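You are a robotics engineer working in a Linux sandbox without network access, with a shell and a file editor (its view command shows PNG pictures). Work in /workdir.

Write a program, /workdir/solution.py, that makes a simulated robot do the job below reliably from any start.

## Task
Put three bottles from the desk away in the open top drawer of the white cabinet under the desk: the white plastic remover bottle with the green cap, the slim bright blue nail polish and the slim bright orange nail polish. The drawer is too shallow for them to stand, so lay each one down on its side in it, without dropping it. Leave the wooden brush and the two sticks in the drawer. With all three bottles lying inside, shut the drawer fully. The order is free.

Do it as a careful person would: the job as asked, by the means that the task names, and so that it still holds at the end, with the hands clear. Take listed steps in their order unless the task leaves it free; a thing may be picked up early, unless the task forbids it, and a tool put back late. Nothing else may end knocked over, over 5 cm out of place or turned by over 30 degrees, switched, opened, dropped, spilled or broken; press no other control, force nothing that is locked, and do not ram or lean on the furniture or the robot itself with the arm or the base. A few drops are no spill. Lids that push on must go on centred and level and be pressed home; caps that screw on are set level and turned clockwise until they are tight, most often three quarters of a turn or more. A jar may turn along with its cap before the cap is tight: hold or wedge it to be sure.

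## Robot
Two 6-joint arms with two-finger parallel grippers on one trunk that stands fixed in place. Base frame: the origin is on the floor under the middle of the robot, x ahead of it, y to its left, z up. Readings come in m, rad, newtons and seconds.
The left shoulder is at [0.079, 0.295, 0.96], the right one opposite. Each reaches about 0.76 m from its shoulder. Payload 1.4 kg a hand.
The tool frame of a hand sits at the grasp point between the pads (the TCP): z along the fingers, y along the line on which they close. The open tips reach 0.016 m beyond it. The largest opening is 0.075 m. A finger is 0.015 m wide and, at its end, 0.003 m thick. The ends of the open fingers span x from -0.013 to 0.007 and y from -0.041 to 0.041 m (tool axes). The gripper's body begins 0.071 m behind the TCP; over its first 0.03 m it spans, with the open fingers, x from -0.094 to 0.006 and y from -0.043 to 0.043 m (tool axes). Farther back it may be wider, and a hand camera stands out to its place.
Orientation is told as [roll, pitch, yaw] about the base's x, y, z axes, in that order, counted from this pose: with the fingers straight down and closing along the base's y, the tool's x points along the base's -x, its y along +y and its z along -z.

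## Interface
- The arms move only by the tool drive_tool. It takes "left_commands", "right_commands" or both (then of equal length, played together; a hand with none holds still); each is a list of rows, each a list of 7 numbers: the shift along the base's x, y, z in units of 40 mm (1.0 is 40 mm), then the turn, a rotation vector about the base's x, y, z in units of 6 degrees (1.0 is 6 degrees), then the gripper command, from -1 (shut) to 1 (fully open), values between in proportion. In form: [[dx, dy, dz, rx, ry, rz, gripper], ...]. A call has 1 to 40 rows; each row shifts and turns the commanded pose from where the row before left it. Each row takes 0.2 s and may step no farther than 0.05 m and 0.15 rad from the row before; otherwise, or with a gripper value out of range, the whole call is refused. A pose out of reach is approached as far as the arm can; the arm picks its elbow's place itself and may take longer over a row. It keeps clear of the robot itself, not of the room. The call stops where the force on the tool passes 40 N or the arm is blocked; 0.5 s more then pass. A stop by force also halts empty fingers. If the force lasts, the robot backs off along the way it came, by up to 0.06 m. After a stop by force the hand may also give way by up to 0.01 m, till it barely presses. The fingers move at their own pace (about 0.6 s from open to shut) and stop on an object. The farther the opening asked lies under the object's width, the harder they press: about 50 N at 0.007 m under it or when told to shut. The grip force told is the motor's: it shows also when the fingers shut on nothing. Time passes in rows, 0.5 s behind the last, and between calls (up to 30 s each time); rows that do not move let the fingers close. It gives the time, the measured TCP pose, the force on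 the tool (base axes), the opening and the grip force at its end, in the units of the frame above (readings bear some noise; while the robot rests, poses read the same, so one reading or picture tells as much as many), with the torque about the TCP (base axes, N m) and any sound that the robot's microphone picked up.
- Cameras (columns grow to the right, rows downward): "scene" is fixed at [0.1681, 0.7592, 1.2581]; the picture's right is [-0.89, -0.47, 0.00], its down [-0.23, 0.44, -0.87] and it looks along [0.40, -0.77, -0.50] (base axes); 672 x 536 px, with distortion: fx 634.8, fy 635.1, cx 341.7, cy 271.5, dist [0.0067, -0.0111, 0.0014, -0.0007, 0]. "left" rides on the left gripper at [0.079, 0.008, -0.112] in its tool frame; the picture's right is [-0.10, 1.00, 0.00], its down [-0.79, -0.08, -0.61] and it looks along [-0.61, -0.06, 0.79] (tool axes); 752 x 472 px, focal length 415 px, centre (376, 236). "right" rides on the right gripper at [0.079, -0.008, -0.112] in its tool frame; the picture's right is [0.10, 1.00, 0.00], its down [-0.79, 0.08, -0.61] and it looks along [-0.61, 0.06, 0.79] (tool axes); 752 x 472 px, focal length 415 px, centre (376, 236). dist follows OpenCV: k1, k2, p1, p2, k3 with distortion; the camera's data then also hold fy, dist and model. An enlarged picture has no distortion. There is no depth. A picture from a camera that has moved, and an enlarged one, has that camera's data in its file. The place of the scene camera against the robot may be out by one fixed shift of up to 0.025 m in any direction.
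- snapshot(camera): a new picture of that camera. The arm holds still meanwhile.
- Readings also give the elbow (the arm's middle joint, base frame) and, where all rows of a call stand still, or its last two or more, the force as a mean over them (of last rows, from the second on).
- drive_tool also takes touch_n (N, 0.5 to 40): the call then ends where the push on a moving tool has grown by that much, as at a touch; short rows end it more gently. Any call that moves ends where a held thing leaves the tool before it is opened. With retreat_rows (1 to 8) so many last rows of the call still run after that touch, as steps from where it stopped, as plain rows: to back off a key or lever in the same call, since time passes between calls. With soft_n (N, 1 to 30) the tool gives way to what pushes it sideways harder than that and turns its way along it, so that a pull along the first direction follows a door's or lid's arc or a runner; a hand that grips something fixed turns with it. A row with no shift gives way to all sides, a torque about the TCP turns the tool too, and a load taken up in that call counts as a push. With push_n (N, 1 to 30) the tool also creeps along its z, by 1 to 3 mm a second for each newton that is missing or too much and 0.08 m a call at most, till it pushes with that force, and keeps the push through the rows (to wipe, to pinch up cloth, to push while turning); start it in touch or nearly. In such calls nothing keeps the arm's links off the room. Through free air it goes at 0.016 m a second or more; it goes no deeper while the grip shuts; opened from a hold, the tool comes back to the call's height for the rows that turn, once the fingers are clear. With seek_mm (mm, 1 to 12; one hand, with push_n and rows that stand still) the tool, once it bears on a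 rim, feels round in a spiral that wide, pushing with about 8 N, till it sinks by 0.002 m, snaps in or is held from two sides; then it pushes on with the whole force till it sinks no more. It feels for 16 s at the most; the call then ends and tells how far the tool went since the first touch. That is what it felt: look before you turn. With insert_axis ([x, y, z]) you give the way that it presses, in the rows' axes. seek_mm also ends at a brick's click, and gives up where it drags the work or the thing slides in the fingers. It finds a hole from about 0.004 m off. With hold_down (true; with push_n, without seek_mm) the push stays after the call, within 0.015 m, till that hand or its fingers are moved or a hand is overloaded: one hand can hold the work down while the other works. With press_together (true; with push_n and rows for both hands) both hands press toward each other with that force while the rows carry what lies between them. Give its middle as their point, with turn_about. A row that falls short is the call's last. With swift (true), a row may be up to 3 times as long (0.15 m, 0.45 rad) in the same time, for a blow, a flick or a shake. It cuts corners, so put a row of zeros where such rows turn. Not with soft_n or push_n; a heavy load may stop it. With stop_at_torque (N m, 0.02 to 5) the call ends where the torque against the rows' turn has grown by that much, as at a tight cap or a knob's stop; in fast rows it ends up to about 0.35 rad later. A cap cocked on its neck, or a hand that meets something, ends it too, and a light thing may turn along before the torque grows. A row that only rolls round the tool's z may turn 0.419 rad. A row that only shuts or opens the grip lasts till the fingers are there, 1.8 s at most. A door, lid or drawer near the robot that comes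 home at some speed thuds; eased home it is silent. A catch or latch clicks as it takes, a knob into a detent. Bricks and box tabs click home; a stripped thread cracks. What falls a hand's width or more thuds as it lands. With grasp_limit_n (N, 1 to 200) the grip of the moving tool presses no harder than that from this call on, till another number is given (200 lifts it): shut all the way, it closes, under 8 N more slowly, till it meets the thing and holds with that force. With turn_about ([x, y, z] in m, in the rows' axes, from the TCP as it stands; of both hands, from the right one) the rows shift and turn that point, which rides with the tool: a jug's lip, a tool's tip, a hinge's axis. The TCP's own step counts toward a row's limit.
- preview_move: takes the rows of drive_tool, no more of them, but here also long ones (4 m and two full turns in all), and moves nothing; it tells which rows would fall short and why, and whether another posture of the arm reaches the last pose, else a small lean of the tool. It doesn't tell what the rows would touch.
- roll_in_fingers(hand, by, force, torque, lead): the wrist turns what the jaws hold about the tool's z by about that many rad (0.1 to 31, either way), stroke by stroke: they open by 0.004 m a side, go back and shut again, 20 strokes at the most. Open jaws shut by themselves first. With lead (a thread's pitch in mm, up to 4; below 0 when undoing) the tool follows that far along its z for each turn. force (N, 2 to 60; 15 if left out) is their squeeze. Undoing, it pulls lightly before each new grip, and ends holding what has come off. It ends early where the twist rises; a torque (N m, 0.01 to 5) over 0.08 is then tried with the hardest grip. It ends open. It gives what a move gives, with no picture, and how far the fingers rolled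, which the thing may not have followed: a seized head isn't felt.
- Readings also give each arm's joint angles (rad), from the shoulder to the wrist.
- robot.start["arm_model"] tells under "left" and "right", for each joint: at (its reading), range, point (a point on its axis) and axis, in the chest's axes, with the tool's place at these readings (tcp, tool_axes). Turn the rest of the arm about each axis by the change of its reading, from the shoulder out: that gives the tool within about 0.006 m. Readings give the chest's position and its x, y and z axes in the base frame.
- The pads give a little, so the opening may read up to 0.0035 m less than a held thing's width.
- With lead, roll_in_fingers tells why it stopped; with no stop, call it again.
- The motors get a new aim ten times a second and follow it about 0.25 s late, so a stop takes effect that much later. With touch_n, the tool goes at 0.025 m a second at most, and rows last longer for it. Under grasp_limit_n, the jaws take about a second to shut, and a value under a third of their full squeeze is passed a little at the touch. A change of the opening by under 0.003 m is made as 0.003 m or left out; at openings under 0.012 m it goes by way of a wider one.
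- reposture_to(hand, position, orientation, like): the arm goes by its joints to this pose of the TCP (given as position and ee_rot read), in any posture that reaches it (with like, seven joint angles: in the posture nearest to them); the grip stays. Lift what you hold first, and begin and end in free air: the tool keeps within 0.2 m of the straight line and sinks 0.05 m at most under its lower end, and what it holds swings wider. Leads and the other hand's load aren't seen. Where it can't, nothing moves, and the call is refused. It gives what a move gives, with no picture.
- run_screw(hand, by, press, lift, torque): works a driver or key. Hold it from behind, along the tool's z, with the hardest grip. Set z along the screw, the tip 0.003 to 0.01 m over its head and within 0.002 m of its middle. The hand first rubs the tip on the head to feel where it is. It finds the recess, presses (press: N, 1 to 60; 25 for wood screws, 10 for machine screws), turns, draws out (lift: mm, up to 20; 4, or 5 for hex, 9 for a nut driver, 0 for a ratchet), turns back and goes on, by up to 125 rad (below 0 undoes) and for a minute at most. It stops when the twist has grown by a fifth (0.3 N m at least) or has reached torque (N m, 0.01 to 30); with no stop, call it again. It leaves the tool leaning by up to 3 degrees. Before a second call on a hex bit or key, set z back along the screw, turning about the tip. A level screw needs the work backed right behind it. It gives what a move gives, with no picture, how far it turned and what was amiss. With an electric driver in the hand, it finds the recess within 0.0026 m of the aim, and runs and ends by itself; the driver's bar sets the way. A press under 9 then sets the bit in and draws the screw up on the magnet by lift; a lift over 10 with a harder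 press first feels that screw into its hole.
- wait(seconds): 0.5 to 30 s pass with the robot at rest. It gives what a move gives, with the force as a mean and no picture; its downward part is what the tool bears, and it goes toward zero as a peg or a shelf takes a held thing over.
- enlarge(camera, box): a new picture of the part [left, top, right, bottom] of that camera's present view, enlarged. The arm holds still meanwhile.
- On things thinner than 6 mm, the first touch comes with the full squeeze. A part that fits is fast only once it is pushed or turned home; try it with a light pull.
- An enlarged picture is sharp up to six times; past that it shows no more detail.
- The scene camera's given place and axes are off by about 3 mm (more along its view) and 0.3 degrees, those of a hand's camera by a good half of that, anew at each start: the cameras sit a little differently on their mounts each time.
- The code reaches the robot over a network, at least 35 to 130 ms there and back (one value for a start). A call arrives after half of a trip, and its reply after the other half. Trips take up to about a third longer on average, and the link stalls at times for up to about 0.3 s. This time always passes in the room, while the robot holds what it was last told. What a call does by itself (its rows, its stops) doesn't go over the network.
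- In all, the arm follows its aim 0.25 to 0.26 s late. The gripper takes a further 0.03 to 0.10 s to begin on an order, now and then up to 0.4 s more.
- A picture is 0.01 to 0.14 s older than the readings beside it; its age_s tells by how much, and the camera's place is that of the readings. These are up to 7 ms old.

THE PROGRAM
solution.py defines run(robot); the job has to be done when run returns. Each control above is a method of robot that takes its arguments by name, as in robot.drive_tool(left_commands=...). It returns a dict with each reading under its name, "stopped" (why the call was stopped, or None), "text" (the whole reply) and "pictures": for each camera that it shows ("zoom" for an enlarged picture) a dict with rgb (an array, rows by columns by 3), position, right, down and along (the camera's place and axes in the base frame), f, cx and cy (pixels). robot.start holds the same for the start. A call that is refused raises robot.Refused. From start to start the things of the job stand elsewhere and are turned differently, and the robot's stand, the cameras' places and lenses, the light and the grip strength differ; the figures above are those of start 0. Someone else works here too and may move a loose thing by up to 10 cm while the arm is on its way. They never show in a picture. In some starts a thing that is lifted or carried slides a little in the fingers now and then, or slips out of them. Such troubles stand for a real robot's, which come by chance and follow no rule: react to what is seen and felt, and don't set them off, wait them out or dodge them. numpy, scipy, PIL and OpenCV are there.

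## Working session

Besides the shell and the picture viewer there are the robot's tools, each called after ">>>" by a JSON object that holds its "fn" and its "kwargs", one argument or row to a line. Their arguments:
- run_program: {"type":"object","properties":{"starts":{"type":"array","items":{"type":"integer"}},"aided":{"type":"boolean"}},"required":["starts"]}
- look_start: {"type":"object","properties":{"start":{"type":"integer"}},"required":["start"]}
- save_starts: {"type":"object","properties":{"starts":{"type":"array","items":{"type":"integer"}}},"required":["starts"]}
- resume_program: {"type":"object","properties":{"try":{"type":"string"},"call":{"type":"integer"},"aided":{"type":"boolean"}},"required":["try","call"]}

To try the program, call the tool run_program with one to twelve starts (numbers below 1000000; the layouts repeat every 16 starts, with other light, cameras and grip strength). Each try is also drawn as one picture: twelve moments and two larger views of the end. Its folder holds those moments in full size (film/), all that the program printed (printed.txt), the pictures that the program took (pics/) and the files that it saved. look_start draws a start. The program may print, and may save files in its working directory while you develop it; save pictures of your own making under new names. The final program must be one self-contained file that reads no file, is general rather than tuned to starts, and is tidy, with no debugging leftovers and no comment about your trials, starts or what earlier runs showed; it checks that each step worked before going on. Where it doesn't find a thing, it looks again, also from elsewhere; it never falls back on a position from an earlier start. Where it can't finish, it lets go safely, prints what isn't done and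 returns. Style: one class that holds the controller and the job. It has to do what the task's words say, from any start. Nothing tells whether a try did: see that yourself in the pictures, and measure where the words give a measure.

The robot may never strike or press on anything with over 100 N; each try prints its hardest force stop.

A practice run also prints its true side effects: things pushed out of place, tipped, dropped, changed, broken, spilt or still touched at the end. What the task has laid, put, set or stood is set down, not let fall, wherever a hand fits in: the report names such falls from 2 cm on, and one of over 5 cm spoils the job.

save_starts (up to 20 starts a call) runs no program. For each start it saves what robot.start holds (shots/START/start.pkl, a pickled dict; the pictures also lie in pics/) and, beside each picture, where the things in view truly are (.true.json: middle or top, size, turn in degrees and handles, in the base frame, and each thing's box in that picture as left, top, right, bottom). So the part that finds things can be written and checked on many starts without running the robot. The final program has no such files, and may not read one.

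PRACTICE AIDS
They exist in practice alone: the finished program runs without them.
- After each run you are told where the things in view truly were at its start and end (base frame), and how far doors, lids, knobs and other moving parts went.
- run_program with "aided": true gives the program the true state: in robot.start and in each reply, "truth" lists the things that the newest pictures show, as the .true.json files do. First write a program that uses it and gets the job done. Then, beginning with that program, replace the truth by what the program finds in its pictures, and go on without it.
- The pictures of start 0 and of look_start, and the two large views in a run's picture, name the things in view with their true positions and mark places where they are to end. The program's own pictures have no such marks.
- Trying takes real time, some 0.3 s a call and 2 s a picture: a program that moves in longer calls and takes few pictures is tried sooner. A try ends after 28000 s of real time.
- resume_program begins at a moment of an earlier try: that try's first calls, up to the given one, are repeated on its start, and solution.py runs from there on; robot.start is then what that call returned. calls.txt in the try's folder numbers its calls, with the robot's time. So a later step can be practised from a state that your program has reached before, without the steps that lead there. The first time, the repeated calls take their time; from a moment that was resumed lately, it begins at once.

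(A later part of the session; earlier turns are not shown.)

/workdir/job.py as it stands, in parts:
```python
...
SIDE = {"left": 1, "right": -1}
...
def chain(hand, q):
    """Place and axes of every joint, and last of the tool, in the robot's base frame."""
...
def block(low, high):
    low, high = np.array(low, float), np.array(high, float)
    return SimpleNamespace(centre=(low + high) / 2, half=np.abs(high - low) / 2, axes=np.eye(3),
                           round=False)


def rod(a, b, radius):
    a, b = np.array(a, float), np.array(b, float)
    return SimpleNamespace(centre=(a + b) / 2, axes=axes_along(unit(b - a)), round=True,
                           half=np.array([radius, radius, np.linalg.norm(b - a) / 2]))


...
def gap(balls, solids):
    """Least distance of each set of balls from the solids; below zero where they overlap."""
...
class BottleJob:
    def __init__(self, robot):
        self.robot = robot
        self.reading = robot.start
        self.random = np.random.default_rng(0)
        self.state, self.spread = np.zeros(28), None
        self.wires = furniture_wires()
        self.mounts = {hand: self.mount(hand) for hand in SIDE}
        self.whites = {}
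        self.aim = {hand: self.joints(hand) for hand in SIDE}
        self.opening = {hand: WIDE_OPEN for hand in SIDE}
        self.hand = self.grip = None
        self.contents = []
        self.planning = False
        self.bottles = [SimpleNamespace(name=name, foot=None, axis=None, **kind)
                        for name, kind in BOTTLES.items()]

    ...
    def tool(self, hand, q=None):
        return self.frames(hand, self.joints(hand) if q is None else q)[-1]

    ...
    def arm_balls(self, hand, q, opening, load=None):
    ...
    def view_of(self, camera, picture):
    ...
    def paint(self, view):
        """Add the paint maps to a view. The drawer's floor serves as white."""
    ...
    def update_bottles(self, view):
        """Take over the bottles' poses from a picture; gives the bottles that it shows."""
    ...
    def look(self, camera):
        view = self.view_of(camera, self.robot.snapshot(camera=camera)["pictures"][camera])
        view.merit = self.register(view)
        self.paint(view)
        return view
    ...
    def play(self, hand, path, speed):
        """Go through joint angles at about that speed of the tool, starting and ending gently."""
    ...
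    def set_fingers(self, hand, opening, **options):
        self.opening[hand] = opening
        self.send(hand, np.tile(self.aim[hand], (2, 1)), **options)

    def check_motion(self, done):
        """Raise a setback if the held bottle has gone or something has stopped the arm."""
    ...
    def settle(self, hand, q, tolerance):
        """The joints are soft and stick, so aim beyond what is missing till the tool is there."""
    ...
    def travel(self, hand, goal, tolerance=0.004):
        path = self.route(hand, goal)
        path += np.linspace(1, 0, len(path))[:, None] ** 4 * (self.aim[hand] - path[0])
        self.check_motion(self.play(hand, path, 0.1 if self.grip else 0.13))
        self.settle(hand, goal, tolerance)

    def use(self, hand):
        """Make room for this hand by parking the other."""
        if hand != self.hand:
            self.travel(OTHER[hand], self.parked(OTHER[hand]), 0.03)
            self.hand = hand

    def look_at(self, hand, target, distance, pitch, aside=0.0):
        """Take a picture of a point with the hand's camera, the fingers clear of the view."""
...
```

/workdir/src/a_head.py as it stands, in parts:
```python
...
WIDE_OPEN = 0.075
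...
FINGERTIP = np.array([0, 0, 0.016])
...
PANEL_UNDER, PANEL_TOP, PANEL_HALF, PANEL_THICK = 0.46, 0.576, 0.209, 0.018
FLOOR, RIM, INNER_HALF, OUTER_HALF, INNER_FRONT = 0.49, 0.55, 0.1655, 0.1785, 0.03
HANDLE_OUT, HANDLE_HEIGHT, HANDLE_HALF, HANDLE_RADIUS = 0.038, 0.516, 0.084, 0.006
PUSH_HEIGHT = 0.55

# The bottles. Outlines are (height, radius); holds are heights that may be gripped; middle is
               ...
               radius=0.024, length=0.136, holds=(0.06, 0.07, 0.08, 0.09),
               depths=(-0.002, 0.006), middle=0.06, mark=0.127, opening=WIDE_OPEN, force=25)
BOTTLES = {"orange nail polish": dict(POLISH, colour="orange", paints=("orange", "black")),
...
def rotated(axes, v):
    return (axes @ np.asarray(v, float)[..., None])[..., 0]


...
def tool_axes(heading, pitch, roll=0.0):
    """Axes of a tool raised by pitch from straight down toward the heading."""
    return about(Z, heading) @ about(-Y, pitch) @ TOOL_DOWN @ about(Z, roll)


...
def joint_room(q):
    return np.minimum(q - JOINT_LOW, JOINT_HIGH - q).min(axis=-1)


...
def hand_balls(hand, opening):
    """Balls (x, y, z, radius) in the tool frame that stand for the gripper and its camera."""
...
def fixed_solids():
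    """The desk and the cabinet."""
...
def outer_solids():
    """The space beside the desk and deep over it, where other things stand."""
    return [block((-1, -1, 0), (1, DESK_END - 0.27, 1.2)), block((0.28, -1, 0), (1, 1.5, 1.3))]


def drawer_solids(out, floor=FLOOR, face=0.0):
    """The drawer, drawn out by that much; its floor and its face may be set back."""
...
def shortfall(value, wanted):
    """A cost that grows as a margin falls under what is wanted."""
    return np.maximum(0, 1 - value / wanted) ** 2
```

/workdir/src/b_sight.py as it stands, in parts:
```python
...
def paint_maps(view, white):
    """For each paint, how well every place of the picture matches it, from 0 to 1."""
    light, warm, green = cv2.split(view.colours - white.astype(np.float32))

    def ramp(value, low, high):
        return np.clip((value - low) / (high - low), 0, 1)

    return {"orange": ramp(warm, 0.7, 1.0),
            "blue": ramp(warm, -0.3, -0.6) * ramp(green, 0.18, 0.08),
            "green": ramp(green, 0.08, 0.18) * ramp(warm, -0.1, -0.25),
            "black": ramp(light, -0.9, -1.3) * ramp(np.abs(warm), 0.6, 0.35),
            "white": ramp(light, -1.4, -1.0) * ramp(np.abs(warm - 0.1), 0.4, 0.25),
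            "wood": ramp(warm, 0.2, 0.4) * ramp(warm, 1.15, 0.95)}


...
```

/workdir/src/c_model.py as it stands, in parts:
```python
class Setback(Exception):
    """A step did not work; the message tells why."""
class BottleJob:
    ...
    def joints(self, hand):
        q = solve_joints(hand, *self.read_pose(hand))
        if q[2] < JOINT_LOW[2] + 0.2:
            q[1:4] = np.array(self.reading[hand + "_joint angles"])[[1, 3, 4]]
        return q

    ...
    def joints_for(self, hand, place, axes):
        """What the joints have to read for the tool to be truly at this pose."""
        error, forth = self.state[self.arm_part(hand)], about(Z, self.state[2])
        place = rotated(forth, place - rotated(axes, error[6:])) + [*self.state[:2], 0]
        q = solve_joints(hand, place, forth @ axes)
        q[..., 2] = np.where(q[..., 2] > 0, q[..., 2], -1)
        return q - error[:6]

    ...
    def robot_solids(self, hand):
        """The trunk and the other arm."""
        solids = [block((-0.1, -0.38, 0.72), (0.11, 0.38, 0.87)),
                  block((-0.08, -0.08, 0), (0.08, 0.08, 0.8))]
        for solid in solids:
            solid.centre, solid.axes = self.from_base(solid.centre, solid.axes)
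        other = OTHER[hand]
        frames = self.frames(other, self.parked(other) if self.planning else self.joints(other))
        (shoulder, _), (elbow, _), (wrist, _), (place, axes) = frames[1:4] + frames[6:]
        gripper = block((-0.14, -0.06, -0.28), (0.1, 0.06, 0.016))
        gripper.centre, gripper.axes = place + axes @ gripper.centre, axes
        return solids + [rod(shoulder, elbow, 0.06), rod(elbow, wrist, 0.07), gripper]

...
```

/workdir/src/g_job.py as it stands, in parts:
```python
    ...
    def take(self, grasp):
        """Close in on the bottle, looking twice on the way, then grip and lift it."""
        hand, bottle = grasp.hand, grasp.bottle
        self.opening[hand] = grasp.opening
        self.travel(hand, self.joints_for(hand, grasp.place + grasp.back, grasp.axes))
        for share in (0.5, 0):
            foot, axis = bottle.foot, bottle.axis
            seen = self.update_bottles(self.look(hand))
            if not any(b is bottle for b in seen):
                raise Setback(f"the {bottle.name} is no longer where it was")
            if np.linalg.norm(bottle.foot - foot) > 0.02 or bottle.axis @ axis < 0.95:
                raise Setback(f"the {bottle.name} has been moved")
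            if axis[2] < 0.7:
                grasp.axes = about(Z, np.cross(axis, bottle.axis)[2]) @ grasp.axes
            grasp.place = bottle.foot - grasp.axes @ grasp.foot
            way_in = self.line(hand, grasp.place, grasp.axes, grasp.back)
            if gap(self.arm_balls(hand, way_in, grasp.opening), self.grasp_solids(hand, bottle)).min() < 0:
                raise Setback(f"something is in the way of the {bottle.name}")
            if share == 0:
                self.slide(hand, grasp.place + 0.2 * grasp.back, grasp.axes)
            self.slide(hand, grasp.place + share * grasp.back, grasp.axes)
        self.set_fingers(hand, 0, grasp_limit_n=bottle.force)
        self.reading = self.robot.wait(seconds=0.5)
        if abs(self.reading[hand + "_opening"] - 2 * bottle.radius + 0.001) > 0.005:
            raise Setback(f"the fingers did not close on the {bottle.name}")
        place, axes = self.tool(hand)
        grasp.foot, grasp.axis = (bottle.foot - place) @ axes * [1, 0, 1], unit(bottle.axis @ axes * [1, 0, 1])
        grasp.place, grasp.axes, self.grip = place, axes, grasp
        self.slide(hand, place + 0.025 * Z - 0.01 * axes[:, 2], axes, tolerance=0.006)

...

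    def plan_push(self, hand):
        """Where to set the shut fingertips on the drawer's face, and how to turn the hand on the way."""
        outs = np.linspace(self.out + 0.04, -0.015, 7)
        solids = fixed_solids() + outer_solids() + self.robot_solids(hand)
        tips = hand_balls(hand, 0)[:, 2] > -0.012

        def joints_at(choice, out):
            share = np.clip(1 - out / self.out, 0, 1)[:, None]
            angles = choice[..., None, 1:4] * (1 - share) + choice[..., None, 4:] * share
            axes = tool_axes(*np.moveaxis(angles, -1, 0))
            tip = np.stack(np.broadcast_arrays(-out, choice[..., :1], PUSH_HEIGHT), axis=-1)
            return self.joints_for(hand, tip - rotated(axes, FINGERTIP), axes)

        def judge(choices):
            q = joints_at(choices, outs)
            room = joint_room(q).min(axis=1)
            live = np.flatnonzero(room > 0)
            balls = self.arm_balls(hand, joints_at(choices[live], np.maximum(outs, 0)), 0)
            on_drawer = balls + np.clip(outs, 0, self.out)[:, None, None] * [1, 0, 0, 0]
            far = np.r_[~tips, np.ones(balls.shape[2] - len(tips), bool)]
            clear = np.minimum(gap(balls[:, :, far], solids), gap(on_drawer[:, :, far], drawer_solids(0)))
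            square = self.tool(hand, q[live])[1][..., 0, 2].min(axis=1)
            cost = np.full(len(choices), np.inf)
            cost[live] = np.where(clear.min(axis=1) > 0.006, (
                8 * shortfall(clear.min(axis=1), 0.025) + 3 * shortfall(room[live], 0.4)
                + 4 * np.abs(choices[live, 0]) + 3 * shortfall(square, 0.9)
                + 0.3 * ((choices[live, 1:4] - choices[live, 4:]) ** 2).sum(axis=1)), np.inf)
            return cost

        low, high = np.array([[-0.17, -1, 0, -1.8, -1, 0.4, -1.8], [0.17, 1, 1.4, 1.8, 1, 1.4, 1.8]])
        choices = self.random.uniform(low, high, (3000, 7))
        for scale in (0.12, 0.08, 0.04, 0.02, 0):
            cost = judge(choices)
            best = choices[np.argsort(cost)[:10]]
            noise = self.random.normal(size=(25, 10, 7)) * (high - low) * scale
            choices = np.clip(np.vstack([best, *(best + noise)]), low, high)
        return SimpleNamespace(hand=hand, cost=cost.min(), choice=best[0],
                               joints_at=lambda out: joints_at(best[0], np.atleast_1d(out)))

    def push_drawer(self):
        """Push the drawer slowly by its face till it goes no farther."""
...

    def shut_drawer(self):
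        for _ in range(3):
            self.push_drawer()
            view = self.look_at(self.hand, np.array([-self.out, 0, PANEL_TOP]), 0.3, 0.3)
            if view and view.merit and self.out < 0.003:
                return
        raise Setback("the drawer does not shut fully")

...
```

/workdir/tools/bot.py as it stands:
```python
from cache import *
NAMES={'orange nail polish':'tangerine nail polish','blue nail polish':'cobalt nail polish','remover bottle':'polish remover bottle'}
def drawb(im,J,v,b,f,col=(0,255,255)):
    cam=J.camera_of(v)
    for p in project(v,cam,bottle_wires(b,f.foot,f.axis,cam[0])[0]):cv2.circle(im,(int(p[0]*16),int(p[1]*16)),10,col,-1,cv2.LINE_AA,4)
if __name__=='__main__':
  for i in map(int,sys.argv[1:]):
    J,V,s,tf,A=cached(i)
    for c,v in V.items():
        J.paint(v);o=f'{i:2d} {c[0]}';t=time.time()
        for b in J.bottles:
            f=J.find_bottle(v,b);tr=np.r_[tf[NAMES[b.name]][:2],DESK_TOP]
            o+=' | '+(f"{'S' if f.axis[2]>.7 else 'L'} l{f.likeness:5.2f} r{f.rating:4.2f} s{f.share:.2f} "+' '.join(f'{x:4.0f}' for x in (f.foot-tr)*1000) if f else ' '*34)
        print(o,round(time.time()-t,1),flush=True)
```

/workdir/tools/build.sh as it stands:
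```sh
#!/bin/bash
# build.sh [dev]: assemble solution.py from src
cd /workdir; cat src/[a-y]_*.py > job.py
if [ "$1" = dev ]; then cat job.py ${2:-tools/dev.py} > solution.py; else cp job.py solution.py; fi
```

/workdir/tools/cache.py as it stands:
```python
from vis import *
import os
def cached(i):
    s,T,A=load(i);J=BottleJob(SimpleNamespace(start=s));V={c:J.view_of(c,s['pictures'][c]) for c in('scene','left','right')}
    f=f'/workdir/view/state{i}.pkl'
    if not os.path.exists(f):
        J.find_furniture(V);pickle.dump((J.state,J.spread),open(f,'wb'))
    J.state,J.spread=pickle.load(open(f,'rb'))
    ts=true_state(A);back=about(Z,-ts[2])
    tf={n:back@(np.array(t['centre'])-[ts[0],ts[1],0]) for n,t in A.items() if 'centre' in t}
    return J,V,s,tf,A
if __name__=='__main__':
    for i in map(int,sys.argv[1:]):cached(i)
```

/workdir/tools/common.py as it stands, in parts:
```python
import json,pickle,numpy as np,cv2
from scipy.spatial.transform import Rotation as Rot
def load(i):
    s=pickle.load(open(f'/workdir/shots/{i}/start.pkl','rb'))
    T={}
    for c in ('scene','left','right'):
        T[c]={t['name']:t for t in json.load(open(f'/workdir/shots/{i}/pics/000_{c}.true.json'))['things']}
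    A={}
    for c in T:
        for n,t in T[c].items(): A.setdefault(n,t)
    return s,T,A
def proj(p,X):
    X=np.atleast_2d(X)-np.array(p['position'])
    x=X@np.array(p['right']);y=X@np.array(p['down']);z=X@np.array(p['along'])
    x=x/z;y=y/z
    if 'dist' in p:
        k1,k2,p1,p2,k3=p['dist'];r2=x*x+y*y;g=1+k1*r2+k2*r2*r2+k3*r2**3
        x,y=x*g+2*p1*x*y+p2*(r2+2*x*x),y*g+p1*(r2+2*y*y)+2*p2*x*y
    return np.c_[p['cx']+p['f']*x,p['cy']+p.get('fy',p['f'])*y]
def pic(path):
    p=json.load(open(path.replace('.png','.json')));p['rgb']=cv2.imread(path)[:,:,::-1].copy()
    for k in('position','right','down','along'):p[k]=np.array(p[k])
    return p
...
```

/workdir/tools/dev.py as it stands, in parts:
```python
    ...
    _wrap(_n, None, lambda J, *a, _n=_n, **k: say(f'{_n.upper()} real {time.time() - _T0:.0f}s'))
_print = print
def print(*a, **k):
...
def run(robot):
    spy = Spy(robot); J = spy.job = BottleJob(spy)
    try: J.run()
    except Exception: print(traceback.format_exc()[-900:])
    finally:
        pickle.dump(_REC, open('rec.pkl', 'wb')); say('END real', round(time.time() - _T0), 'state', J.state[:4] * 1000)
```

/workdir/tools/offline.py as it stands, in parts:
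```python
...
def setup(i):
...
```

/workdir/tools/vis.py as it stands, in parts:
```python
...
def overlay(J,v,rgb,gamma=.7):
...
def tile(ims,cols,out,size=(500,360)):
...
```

```bash
cd /workdir && python3 - <<'E'
import pickle,re,collections,numpy as np
from job import *
np.set_printoptions(precision=2,suppress=True,linewidth=200)
p0,R0,out=pickle.load(open('runs/009_start2/probe.pkl','rb'))
C=collections.Counter(re.sub(r'[-\d.]+','#',t)[:330] for *_,t in out)
for k,v in C.most_common(5):print(v,k.replace('\n',' / '),'\n')
bad=np.array(['would meet' in t for *_,t in out]);Q=np.array([o[2] for o in out])
F=chain('left',Q)
for j in range(6):print(j,np.degrees(np.percentile(Q[bad,j],[0,10,50,90,100])),np.degrees(np.percentile(Q[~bad,j],[0,10,50,90,100])))
import matplotlib
E
```

```text
187 every row is in reach 

138 left hand would fall short: row # (row #: the arm would meet the robot's body; short by # m and # rad; no clear posture reaches the last pose from here; it does with the tool turned by [#, #, #] rad about the base axes) 

82 left hand would fall short: row # (row #: the arm would meet the robot's body; short by # m and # rad; no clear posture reaches the last pose from here) 

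13 left hand would fall short: row # (row #: the arm would meet the robot's body; short by # m and # rad; another posture of the arm reaches the last pose) 

0 [-104.97  -86.18  -71.16  -30.43   99.37] [-70.29 -62.45 -42.35 -10.44  23.47]
1 [ 23.95  44.15  67.16  87.85 103.1 ] [ 22.93  41.17  64.57  83.83 105.55]
2 [ 44.79  80.95 126.1  153.69 165.12] [ 31.36  73.06 119.78 144.88 161.87]
3 [-79.96 -65.2  -20.9   26.73  60.85] [-78.64 -52.96 -15.37  26.86  52.86]
4 [-62.78 -44.51 -17.64   0.    40.66] [-51.17 -31.1   -3.39   9.5   40.59]
5 [-109.63  -87.62  -28.84   25.77  102.39] [-109.3   -84.2   -21.24   40.24   95.58]Traceback (most recent call last):
  File "<stdin>", line 10, in <module>
ModuleNotFoundError: No module named 'matplotlib'
```

```bash
cd /workdir && cat > /tmp/tr.py <<'E'
import sys;sys.path.insert(0,'/workdir/tools')
from offline import *
from scipy.optimize import differential_evolution
p0,R0,out=pickle.load(open('runs/009_start2/probe.pkl','rb')) if 0 else __import__('pickle').load(open('runs/009_start2/probe.pkl','rb'))
out=[o for o in out if 'another posture' not in o[3]]
bad=np.array(['would meet' in t for *_,t in out]);Q=np.array([o[2] for o in out])
J=setup(2);J.state[:3]=0
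B=J.arm_balls('left',Q,0.0)
F=chain('left',Q)
im=np.full((700,1400,3),255,np.uint8)
for q,b,w,e in zip(Q,bad,F[3][0],F[6][0]):
    c=(0,0,255) if b else (0,160,0)
    cv2.circle(im,(int(350+np.degrees(q[0])*3),int(650-np.degrees(q[1])*5)),3,c,-1)
    cv2.circle(im,(int(800+w[0]*1500),int(1500-w[2]*1400)),3,c,-1)
cv2.imwrite('view/a.png',im)
def g(x):
    S=[block((-.1,-.4,x[1]),(x[0],.4,x[2])),rod((x[4],0,0),(x[4],0,.8),x[3])]
    return gap(B,S)
f=lambda x:(1/(1+np.exp(np.clip(g(x)*np.where(bad,-1,1)/.003,-30,30)))).sum()
r=differential_evolution(f,[(0.05,.25),(.6,.88),(.8,1.0),(.04,.2),(-.05,.05)],maxiter=25,popsize=8,seed=0,polish=False)
G=g(r.x);print(r.x,r.fun,((G<0)!=bad).sum(),np.sort(G[bad])[-12:]*1000,np.sort(G[~bad])[:12]*1000)
for i in np.flatnonzero(bad&(G>.01)):print(np.degrees(Q[i]).round(),F[6][0][i],G[i])
E
python3 /tmp/tr.py
```

```text
[0.162 0.773 0.861 0.082 0.041] 12.26757941436469 7 [-4.097 -3.932 -3.252 -2.5   -1.555 -1.278 -0.042  0.723  1.153  1.661  2.236  4.714] [-6.374 -3.673  0.273  0.565  0.684  3.662  3.884  3.988  4.145  4.997  5.032  5.221]
```

View /workdir/view/a.png

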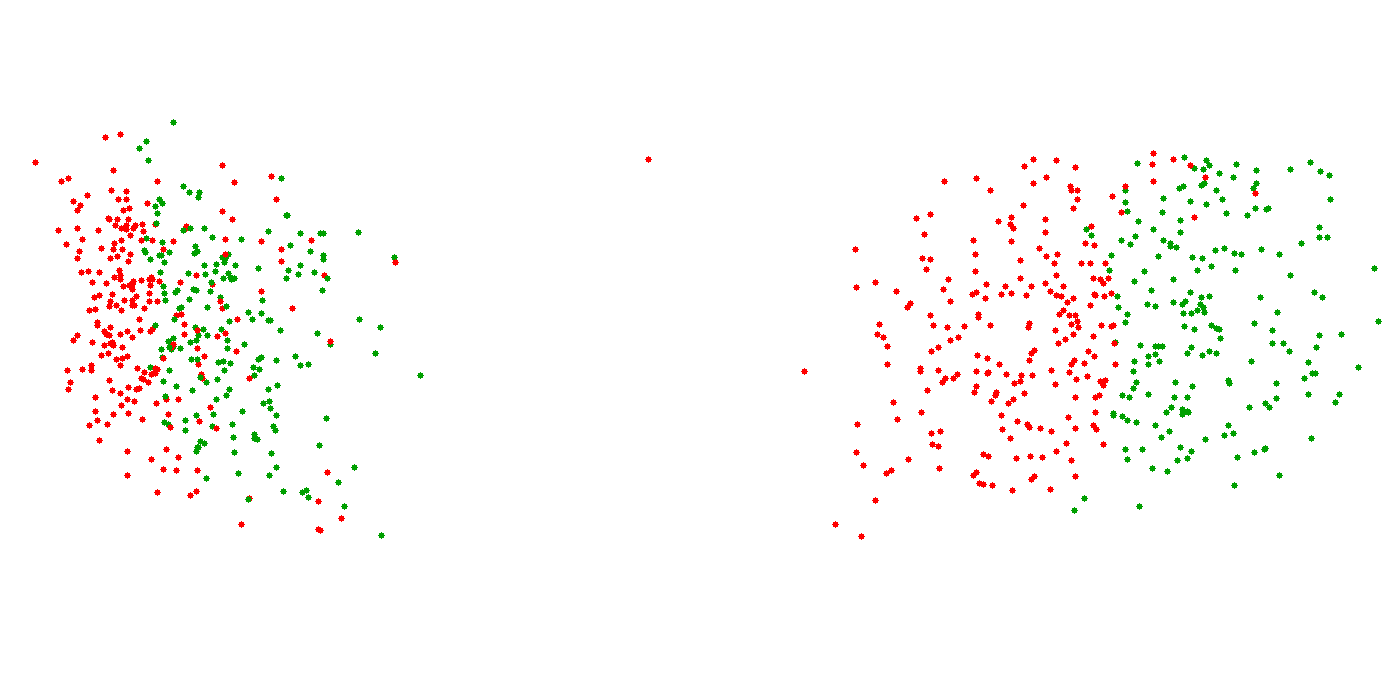

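```bash
cd /workdir && ls runs/008_start1/pics | head -8; cat > tools/show.py <<'E'
from bot import *
import glob
def replay(run):
    d=glob.glob(f'/workdir/runs/{run}*')[0];rec=pickle.load(open(d+'/rec.pkl','rb'));i=int(d.split('start')[-1].split('_')[0])
    s=load(0)[0];files=sorted(f for f in glob.glob(d+'/pics/*.png') if not f.split('/')[-1].startswith('000'))
    def get(n,prior=False):
        r=next(r for r in rec if r['n']==n);J=BottleJob(SimpleNamespace(start=s));J.mounts=r['mounts'];J.reading=r['reading'];J.whites=r['whites']
        J.state,J.spread=r['prior'] if prior else (r['state'],r['spread'])
        f=files[n-1];assert r['cam'] in f.split('/')[-1] or 'zoom' in f,(f,r['cam'])
        p=dict(r['pic'],rgb=cv2.imread(f)[:,:,::-1].copy());v=J.view_of(r['cam'],p)
        if not prior:v.slack=r['slack']
        for b,(foot,axis) in zip(J.bottles,r['bottles']):b.foot,b.axis=foot,axis
        J.contents=[SimpleNamespace(**c) for c in r['contents']]
        if r['grip']:J.grip=SimpleNamespace(bottle=next(b for b in J.bottles if b.name==r['grip'][0]),foot=r['grip'][1],axis=r['grip'][2],hand=r['cam'])
        J.paint(v);return J,v,p,r
    return get,rec
if __name__=='__main__':
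    get,rec=replay(sys.argv[1]);ims=[]
    for n in map(int,sys.argv[2:]):
        J,v,p,r=get(n);im=overlay(J,v,p['rgb'])
        if J.grip and v.camera in SIDE:
            g=J.grip;pl,ax=J.tool(g.hand,v.joints);drawb(im,J,v,g.bottle,SimpleNamespace(foot=pl+ax@g.foot,axis=ax@g.axis),(0,0,255))
        for b in J.update_bottles(v):drawb(im,J,v,b,b)
        cv2.putText(im,str(n),(5,25),0,.8,(0,255,255),2);ims.append(im)
    tile(ims,min(len(ims),2 if len(ims)<=6 else 3),'/workdir/view/a.png',(752,472) if len(ims)<=6 else (564,354))
E
tools/build.sh dev; python3 tools/show.py 008 3 4 9 13 14 5 10 15 16
```

```text
000_left.json
000_left.png
000_right.json
000_right.png
000_scene.json
000_scene.png
004_left.json
004_left.png
```

View /workdir/view/a.png

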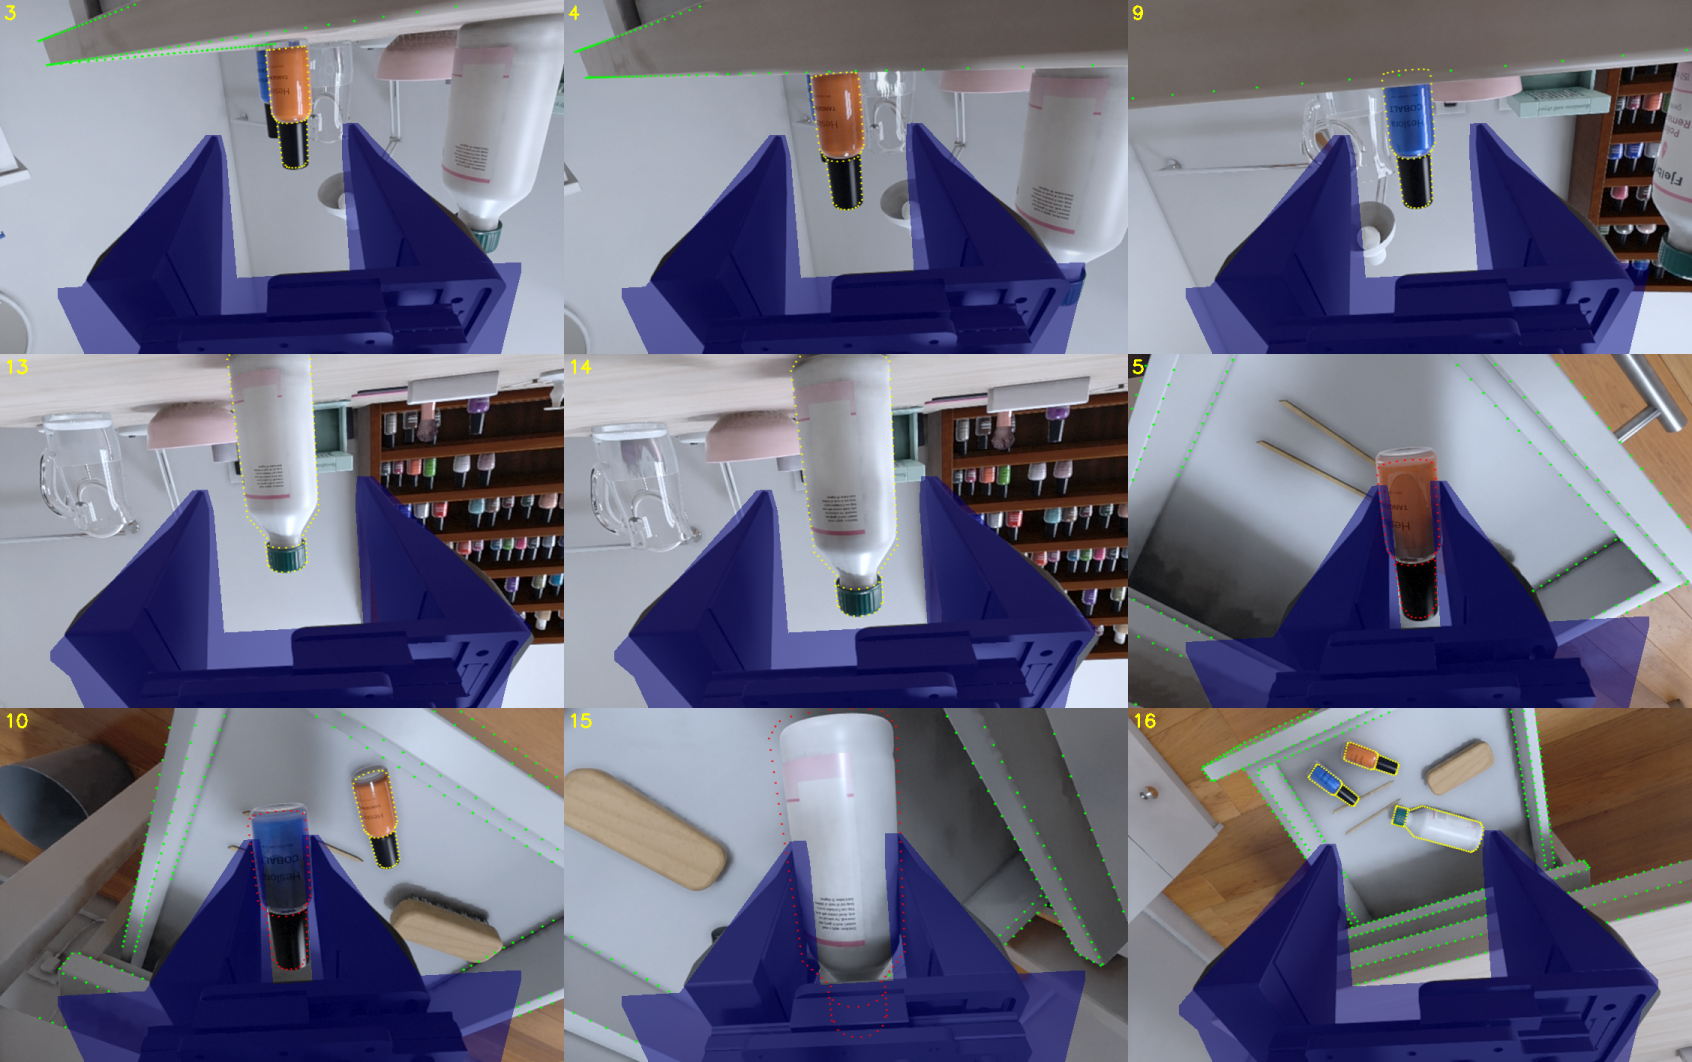

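```bash
cd /workdir && python3 - <<'E'
p='/workdir/src/c_model.py';s=open(p).read()
s=s.replace('''        solids = [block((-0.1, -0.38, 0.72), (0.11, 0.38, 0.87)),
                  block((-0.08, -0.08, 0), (0.08, 0.08, 0.8))]''','''        solids = [block((-0.1, -0.4, 0.77), (0.162, 0.4, 0.865)), rod((0.04, 0, 0), (0.04, 0, 0.8), 0.085)]''')
open(p,'w').write(s)
p='/workdir/src/b_sight.py';s=open(p).read()
s=s.replace('ramp(warm, 0.2, 0.4) * ramp(warm, 1.15, 0.95)','ramp(warm, 0.12, 0.3) * ramp(warm, 1.15, 0.95)')
open(p,'w').write(s)
p='/workdir/src/g_job.py';s=open(p).read()
s=s.replace("if abs(self.reading[hand + \"_opening\"] - 2 * bottle.radius + 0.001) > 0.005:","if not 0.8 < self.reading[hand + \"_opening\"] / (2 * bottle.radius) < 1.12:")
a=s.index("    def plan_push(");b=s.index("    def shut_drawer(")
s=s[:a]+'''    def plan_push(self, hand):
        """Where to set the shut fingertips on the drawer's face, and how to turn the hand on the way."""
        start = max(self.out, 0.01)
        outs = np.r_[start + STAND_OFF, np.linspace(start, 0, 6), -0.02]
        solids = fixed_solids() + outer_solids() + self.robot_solids(hand)
        tips = np.flatnonzero(hand_balls(hand, 0)[:, 2] > -0.03)

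        def joints_at(choice, out):
            share = np.clip(1 - out / start, 0, 1)[:, None]
            angles = choice[..., None, 1:4] * (1 - share) + choice[..., None, 4:] * share
            axes = tool_axes(*np.moveaxis(angles, -1, 0))
            tip = np.stack(np.broadcast_arrays(-out, choice[..., :1], PUSH_HEIGHT), axis=-1)
            return self.joints_for(hand, tip - rotated(axes, FINGERTIP), axes)

        def judge(choices):
            q = joints_at(choices, outs)
            room = joint_room(q).min(axis=1)
            live = np.flatnonzero(room > 0)
            balls = self.arm_balls(hand, q[live, :-1], 0)
            on_drawer = balls + np.minimum(outs[:-1], start)[:, None, None] * [1, 0, 0, 0]
            clear = np.minimum(gap(np.delete(balls, tips, axis=2), solids),
                               gap(np.delete(on_drawer, tips, axis=2), drawer_solids(0))).min(axis=1)
            ahead = (on_drawer[:, :, tips, 0] * (on_drawer[:, :, tips, 2] < PANEL_TOP + 0.01)).max(axis=(1, 2))
            square = self.tool(hand, q[live])[1][..., 0, 2].mean(axis=1)
            cost = np.full(len(choices), np.inf)
            cost[live] = (8 * shortfall(clear, 0.025) + 3 * shortfall(room[live], 0.4) + 100 * ahead
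                          + 4 * np.abs(choices[live, 0]) + 2 * shortfall(square, 0.9)
                          + 0.2 * ((choices[live, 1:4] - choices[live, 4:]) ** 2).sum(axis=1)
                          + 100 * (clear < 0.006))
            return cost

        low, high = np.array([[-0.17, -1.3, -0.2, -1.8, -1, 0.4, -1.8], [0.17, 1.3, 1.2, 1.8, 1, 1.4, 1.8]])
        choices = self.random.uniform(low, high, (4000, 7))
        for scale in (0.15, 0.1, 0.07, 0.04, 0.02, 0.01, 0):
            cost = judge(choices)
            best = choices[np.argsort(cost)[:12]]
            noise = self.random.normal(size=(25, 12, 7)) * (high - low) * scale
            choices = np.clip(np.vstack([best, *(best + noise)]), low, high)
        return SimpleNamespace(hand=hand, cost=cost.min(), choice=best[0],
                               joints_at=lambda out: joints_at(best[0], np.atleast_1d(out)))

    def push_drawer(self):
        """Push the drawer slowly by its face till it goes no farther."""
        self.planning = True
        push = min((self.plan_push(hand) for hand in SIDE), key=lambda push: push.cost)
        self.planning = False
        if push.cost > 100:
            raise Setback("no hand can reach to shut the drawer")
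        hand, aimed = push.hand, self.out + STAND_OFF
        if hand != self.hand:
            self.use(hand)
            self.look_at(hand, np.array([-self.out / 2, 0, FLOOR]), 0.45, 0)
        self.set_fingers(hand, 0, grasp_limit_n=20)
        self.travel(hand, push.joints_at(aimed)[0])
        self.look(hand)
        self.settle(hand, push.joints_at(aimed)[0], 0.003)

        def tip_out():
            place, axes = self.tool(hand)
            return -(place + axes @ FINGERTIP)[0]

        reached, idle = tip_out(), 0
        lead = self.aim[hand] - push.joints_at(aimed)[0]
        while idle < (0.02 if reached < 0.01 else 0.06):
            stride = np.clip(reached / 3, 0.012, 0.06)
            path = push.joints_at(np.linspace(aimed, aimed - stride, 5)[1:])
            done = self.play(hand, path + lead, 0.05)
            before, reached, aimed = reached, tip_out(), aimed - stride
            idle = idle + stride if before - reached < 0.2 * stride else 0
            if not done or self.reading[hand + "_ft_force"][0] < -32:
                break
            lead += 0.3 * (push.joints_at(reached)[0] - self.joints(hand))
        self.state[3] = min(self.out, max(reached, 0))
        self.spread[3, 3] += 0.005 ** 2
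        way_back = push.joints_at(np.linspace(reached, min(reached + 0.08, push.start), 5))
        self.check_motion(self.play(hand, way_back, 0.06))

'''+s[b:]
s=s.replace("choice=best[0],\n                               joints_at","choice=best[0], start=outs[0],\n                               joints_at")
open(p,'w').write(s)
p='/workdir/src/a_head.py';s=open(p).read()
s=s.replace("PUSH_HEIGHT = 0.55\n","PUSH_HEIGHT, STAND_OFF = 0.55, 0.03\n").replace("opening=WIDE_OPEN, force=25","opening=WIDE_OPEN, force=20")
open(p,'w').write(s)
p='/workdir/tools/dev.py';s=open(p).read()
s=s.replace("_print = print","_JL = []\n_wrap('send', lambda J, r, dt, h, path, **k: _JL.append((h, J._a0, path, J._q0, J.joints(h), bool(J.grip), r, J.robot.n)), lambda J, h, path, **k: (setattr(J, '_a0', J.aim[h].copy()), setattr(J, '_q0', J.joints(h))))\n_print = print")
s=s.replace("pickle.dump(_REC, open('rec.pkl', 'wb'));","pickle.dump(_REC, open('rec.pkl', 'wb')); pickle.dump(_JL, open('joints.pkl', 'wb'));")
open(p,'w').write(s)
E
tools/build.sh dev; cat > /tmp/pp.py <<'E'
import sys;sys.path.insert(0,'/workdir/tools')
from offline import *
for i in map(int,sys.argv[1:]):
    J=setup(i);J.planning=True;o=f'{i} {J.state[:3]}'
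    for h in SIDE:
        p=J.plan_push(h);o+=f' | {h[0]} {p.cost:.2f} y{p.choice[0]:.2f} {np.degrees(p.choice[1:]).round()}'
    print(o)
E
export OMP_NUM_THREADS=1 OPENBLAS_NUM_THREADS=1; python3 /tmp/pp.py $(seq 0 15)
```

```text
0 [ 0.58  0.12 -0.  ] | l 1.54 y0.00 [ -6.   6.  84. -14.  56.  61.] | r 2.38 y-0.17 [ -5.   6. -97.  25.  55. -72.]
1 [ 0.63  0.07 -0.  ] | l 1.52 y0.08 [ -5.  17.  84. -20.  58.  58.] | r 2.25 y-0.17 [ 30.  21. -60.  24.  57. -60.]
2 [ 0.63 -0.03 -0.  ] | l 1.92 y0.17 [ -3.  19.  89. -17.  57.  59.] | r 1.67 y-0.11 [  6.  19. -82.  20.  56. -69.]
3 [ 0.58  0.07 -0.  ] | l 1.66 y0.03 [  4.   6.  96. -18.  53.  90.] | r 2.19 y-0.14 [  4.   6. -88.  20.  57. -55.]
4 [ 0.68  0.02 -0.  ] | l 2.56 y0.17 [ -7.  30.  82. -20.  58.  60.] | r 3.09 y-0.17 [ 18.  32. -68.  24.  61. -48.]
5 [ 0.495 -0.325 -0.785] | l inf y0.05 [ -34.   -8. -100.   36.   75.   22.] | r 0.47 y0.03 [ -3.  45. -94.  15.  56. -68.]
6 [ 0.63 -0.03 -0.  ] | l 1.92 y0.17 [ -3.  19.  89. -17.  57.  59.] | r 1.67 y-0.11 [  6.  19. -82.  20.  56. -69.]
7 [ 0.63  0.07 -0.  ] | l 1.52 y0.08 [ -5.  17.  84. -20.  58.  58.] | r 2.25 y-0.17 [ 30.  21. -60.  24.  57. -60.]
8 [ 0.58  0.02 -0.  ] | l 1.77 y0.04 [ -0.   6.  92. -24.  52.  85.] | r 2.10 y-0.08 [  5.   6. -88.  28.  59. -63.]
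9 [ 0.63  0.07 -0.  ] | l 1.52 y0.08 [ -5.  17.  84. -20.  58.  58.] | r 2.25 y-0.17 [ 30.  21. -60.  24.  57. -60.]
10 [ 0.63 -0.03 -0.  ] | l 1.92 y0.17 [ -3.  19.  89. -17.  57.  59.] | r 1.67 y-0.11 [  6.  19. -82.  20.  56. -69.]
11 [ 0.63  0.07 -0.  ] | l 1.52 y0.08 [ -5.  17.  84. -20.  58.  58.] | r 2.25 y-0.17 [ 30.  21. -60.  24.  57. -60.]
12 [ 0.63  0.17 -0.  ] | l 1.12 y0.01 [ -2.  18.  88. -19.  55.  73.] | r 3.86 y-0.17 [ 16.  22. -63.  32.  62. -38.]
13 [ 0.68  0.07 -0.  ] | l 2.29 y0.17 [  7.  29. -81.  13.  57. -69.] | r inf y0.08 [ 64.  10.  54.  51.  56. -76.]
14 [ 0.63 -0.03 -0.  ] | l 1.92 y0.17 [ -3.  19.  89. -17.  57.  59.] | r 1.67 y-0.11 [  6.  19. -82.  20.  56. -69.]
15 [ 0.68  0.02 -0.  ] | l 2.56 y0.17 [ -7.  30.  82. -20.  58.  60.] | r 3.09 y-0.17 [ 18.  32. -68.  24.  61. -48.]
```

>>> {"fn": "run_program", "kwargs": {
  "starts": [0,4,5,6],
  "aided": true
}}

```text
start 0: the program ran to its end; ended at 358 s after 141 calls; force stops 0; side effects: none; picture: runs/010_start0/film.png
truly, at the start (base frame, m): tangerine nail polish middle [0.58, 0.135, 0.769], turned -90.0 degrees; top pedestal drawer inside top [0.543, 0.12, 0.49], turned -90.0 degrees; cobalt nail polish middle [0.63, 0.07, 0.769], turned -90.0 degrees; polish remover bottle middle [0.664, 0.224, 0.806], turned -57.0 degrees; top pedestal drawer middle [0.483, 0.12, 0.503], slid to 0.3 (shut 0.0, open 0.455); tangerine nail polish brush cap middle [0.58, 0.135, 0.783], turned -90.0 degrees; lid middle [0.664, 0.224, 0.867], turned -57.0 degrees; cobalt nail polish brush cap middle [0.63, 0.07, 0.783], turned -90.0 degrees
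truly, at the end (base frame, m): top pedestal drawer middle [0.783, 0.12, 0.503], slid to -0.0 (shut 0.0, open 0.455); top chest drawer middle [0.1, -0.692, 0.81], slid to -0.0 (shut 0.0, open 0.343)
truly, parts that move: top pedestal drawer slides from 0 (shut) to 455 (open) mm: 300 at the start, -0 to 300 on the way, -0 at the end; top chest drawer slides from 0 (shut) to 343 (open) mm: -0 at the start, -0 to -0 on the way, -0 at the end; middle pedestal drawer slides from 0 (shut) to 455 (open) mm: 0 at the start, 0 to 0 on the way, 0 at the end; magnifier lens turns from 0 (shut) to 80 (open) degrees: 0 at the start, 0 to 0 on the way, 0 at the end; shaker switch turns from -11 (shut) to 11 (open) degrees: -11 at the start, -11 to -11 on the way, -11 at the end; dryer switch turns from -11 (shut) to 11 (open) degrees: -11 at the start, -11 to -11 on the way, -11 at the end
Trying again: the remover bottle is no longer where it was.
Trying again: the remover bottle is no longer where it was.
Trying again: the remover bottle is no longer where it was.
Trying again: the remover bottle is no longer where it was.
Trying again: the remover bottle is no longer where it was.

start 4: the program ran to its end; ended at 582 s after 223 calls; force stops 0; side effects: none; picture: runs/010_start4/film.png
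truly, at the start (base frame, m): tangerine nail polish middle [0.68, 0.035, 0.769], turned -90.0 degrees; top pedestal drawer inside top [0.643, 0.02, 0.49], turned -90.0 degrees; cobalt nail polish middle [0.73, -0.03, 0.769], turned -90.0 degrees; polish remover bottle middle [0.79, 0.092, 0.806], turned 143.0 degrees; top pedestal drawer middle [0.583, 0.02, 0.503], slid to 0.3 (shut 0.0, open 0.455); tangerine nail polish brush cap middle [0.68, 0.035, 0.783], turned -90.0 degrees
truly, at the end (base frame, m): tangerine nail polish middle [0.609, 0.129, 0.503], turned 17.0 degrees; top pedestal drawer inside top [0.648, 0.02, 0.49], turned -90.0 degrees; cobalt nail polish middle [0.596, -0.077, 0.503], turned 28.0 degrees; polish remover bottle middle [0.79, 0.092, 0.806], turned 143.0 degrees; top pedestal drawer middle [0.587, 0.02, 0.503], slid to 0.2953 (shut 0.0, open 0.455); lid middle [0.79, 0.092, 0.867], turned 143.0 degrees; cobalt nail polish brush cap middle [0.59, -0.065, 0.503], turned 28.0 degrees; nail brush middle [0.518, 0.1, 0.507], turned -80.0 degrees; water jug middle [0.95, -0.15, 0.812], turned -90.0 degrees; orangewood stick middle [0.548, -0.05, 0.492], turned -78.0 degrees; tangerine nail polish brush cap middle [0.612, 0.116, 0.503], turned 17.0 degrees; orangewood stick middle [0.513, -0.05, 0.492], turned -84.0 degrees; soak bowl middle [0.97, 0.01, 0.765], turned -90.0 degrees
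truly, parts that move: top pedestal drawer slides from 0 (shut) to 455 (open) mm: 300 at the start, 295.3 to 300 on the way, 295.3 at the end; middle pedestal drawer slides from 0 (shut) to 455 (open) mm: 0 at the start, 0 to 0 on the way, 0 at the end; magnifier lens turns from 0 (shut) to 80 (open) degrees: 0 at the start, 0 to 0 on the way, 0 at the end; shaker switch turns from -11 (shut) to 11 (open) degrees: -11 at the start, -11 to -11 on the way, -11 at the end; dryer switch turns from -11 (shut) to 11 (open) degrees: -11 at the start, -11 to -11 on the way, -11 at the end
Trying again: the blue nail polish is no longer where it was.
Trying again: the remover bottle is no longer where it was.
Trying again: the remover bottle is no longer where it was.
Trying again: the blue nail polish is no longer where it was.
Trying again: the blue nail polish is no longer where it was.
Trying again: the blue nail polish is no longer where it was.
Trying again: the remover bottle is no longer where it was.
Trying again: the blue nail polish is no longer where it was.
Trying again: the remover bottle is no longer where it was.
Trying again: the remover bottle is no longer where it was.
Not done: not all bottles could be put away.

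start 5: the program ran to its end; ended at 300 s after 87 calls; force stops 0; side effects: none; picture: runs/010_start5/film.png
truly, at the start (base frame, m): tangerine nail polish middle [0.506, -0.315, 0.769], turned -135.0 degrees; top pedestal drawer inside top [0.469, -0.299, 0.49], turned -135.0 degrees; cobalt nail polish middle [0.495, -0.396, 0.769], turned -135.0 degrees; polish remover bottle middle [0.585, -0.276, 0.806], turned 124.0 degrees; top pedestal drawer middle [0.426, -0.256, 0.503], slid to 0.3 (shut 0.0, open 0.455); cobalt nail polish brush cap middle [0.495, -0.396, 0.783], turned -135.0 degrees; tangerine nail polish brush cap middle [0.506, -0.315, 0.783], turned -135.0 degrees; lid middle [0.585, -0.276, 0.867], turned 124.0 degrees; water jug middle [0.566, -0.636, 0.812], turned -135.0 degrees
truly, at the end (base frame, m): tangerine nail polish middle [0.265, -0.243, 0.503], turned -54.0 degrees; top pedestal drawer inside top [0.469, -0.299, 0.49], turned -135.0 degrees; cobalt nail polish middle [0.495, -0.396, 0.769], turned -135.0 degrees; polish remover bottle middle [0.585, -0.276, 0.806], turned 124.0 degrees; top pedestal drawer middle [0.426, -0.257, 0.503], slid to 0.2996 (shut 0.0, open 0.455); cobalt nail polish brush cap middle [0.495, -0.396, 0.783], turned -135.0 degrees; lid middle [0.585, -0.276, 0.867], turned 124.0 degrees; tangerine nail polish brush cap middle [0.276, -0.235, 0.503], turned -54.0 degrees; orangewood stick middle [0.324, -0.253, 0.492], turned -129.0 degrees; nail brush middle [0.434, -0.151, 0.507], turned -125.0 degrees; orangewood stick middle [0.349, -0.278, 0.492], turned -123.0 degrees
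truly, parts that move: top pedestal drawer slides from 0 (shut) to 455 (open) mm: 300 at the start, 299.6 to 300 on the way, 299.6 at the end
Trying again: the remover bottle is no longer where it was.
Trying again: the remover bottle is no longer where it was.
Trying again: the remover bottle is no longer where it was.
Trying again: the remover bottle is no longer where it was.
Trying again: the remover bottle is no longer where it was.
Trying again: the remover bottle is no longer where it was.
Trying again: the remover bottle is no longer where it was.
Trying again: the remover bottle is no longer where it was.
Trying again: the remover bottle is no longer where it was.
Trying again: the remover bottle is no longer where it was.
Trying again: the remover bottle is no longer where it was.
Not done: not all bottles could be put away.

start 6: the program ran to its end; ended at 664 s after 268 calls; force stops 0; side effects: none; picture: runs/010_start6/film.png
truly, at the start (base frame, m): tangerine nail polish middle [0.63, -0.015, 0.769], turned -90.0 degrees; top pedestal drawer inside top [0.593, -0.03, 0.49], turned -90.0 degrees; cobalt nail polish middle [0.68, -0.08, 0.769], turned -90.0 degrees; polish remover bottle middle [0.773, -0.019, 0.806], turned -86.0 degrees; top pedestal drawer middle [0.533, -0.03, 0.503], slid to 0.3 (shut 0.0, open 0.455); tangerine nail polish brush cap middle [0.63, -0.015, 0.783], turned -90.0 degrees; cobalt nail polish brush cap middle [0.68, -0.08, 0.783], turned -90.0 degrees
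truly, at the end (base frame, m): tangerine nail polish middle [0.397, -0.138, 0.503], turned -2.0 degrees; top pedestal drawer inside top [0.594, -0.03, 0.49], turned -90.0 degrees; cobalt nail polish middle [0.408, -0.041, 0.503], turned -132.0 degrees; polish remover bottle middle [0.773, -0.019, 0.806], turned -86.0 degrees; top pedestal drawer middle [0.534, -0.03, 0.503], slid to 0.2991 (shut 0.0, open 0.455); tangerine nail polish brush cap middle [0.398, -0.124, 0.503], turned -2.0 degrees; cobalt nail polish brush cap middle [0.419, -0.05, 0.503], turned -132.0 degrees; orangewood stick middle [0.459, -0.1, 0.492], turned -84.0 degrees; orangewood stick middle [0.494, -0.1, 0.492], turned -78.0 degrees; nail brush middle [0.464, 0.05, 0.507], turned -80.0 degrees; lid middle [0.773, -0.019, 0.867], turned -86.0 degrees
truly, parts that move: top pedestal drawer slides from 0 (shut) to 455 (open) mm: 300 at the start, 299.1 to 300 on the way, 299.1 at the end; magnifier lens turns from 0 (shut) to 80 (open) degrees: 0 at the start, 0 to 0 on the way, 0 at the end; middle pedestal drawer slides from 0 (shut) to 455 (open) mm: 0 at the start, 0 to 0 on the way, 0 at the end; shaker switch turns from -11 (shut) to 11 (open) degrees: -11 at the start, -11 to -11 on the way, -11 at the end; shaker cup slides from -8 (shut) to 8 (open) mm: 0 at the start, 0 to 0 on the way, 0 at the end
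Trying again: the remover bottle is no longer where it was.
Trying again: the remover bottle is no longer where it was.
Trying again: the remover bottle is no longer where it was.
Trying again: the remover bottle is no longer where it was.
Trying again: the remover bottle is no longer where it was.
Trying again: the remover bottle is no longer where it was.
Trying again: the remover bottle is no longer where it was.
Trying again: the remover bottle is no longer where it was.
Trying again: the remover bottle is no longer where it was.
Not done: not all bottles could be put away.
```

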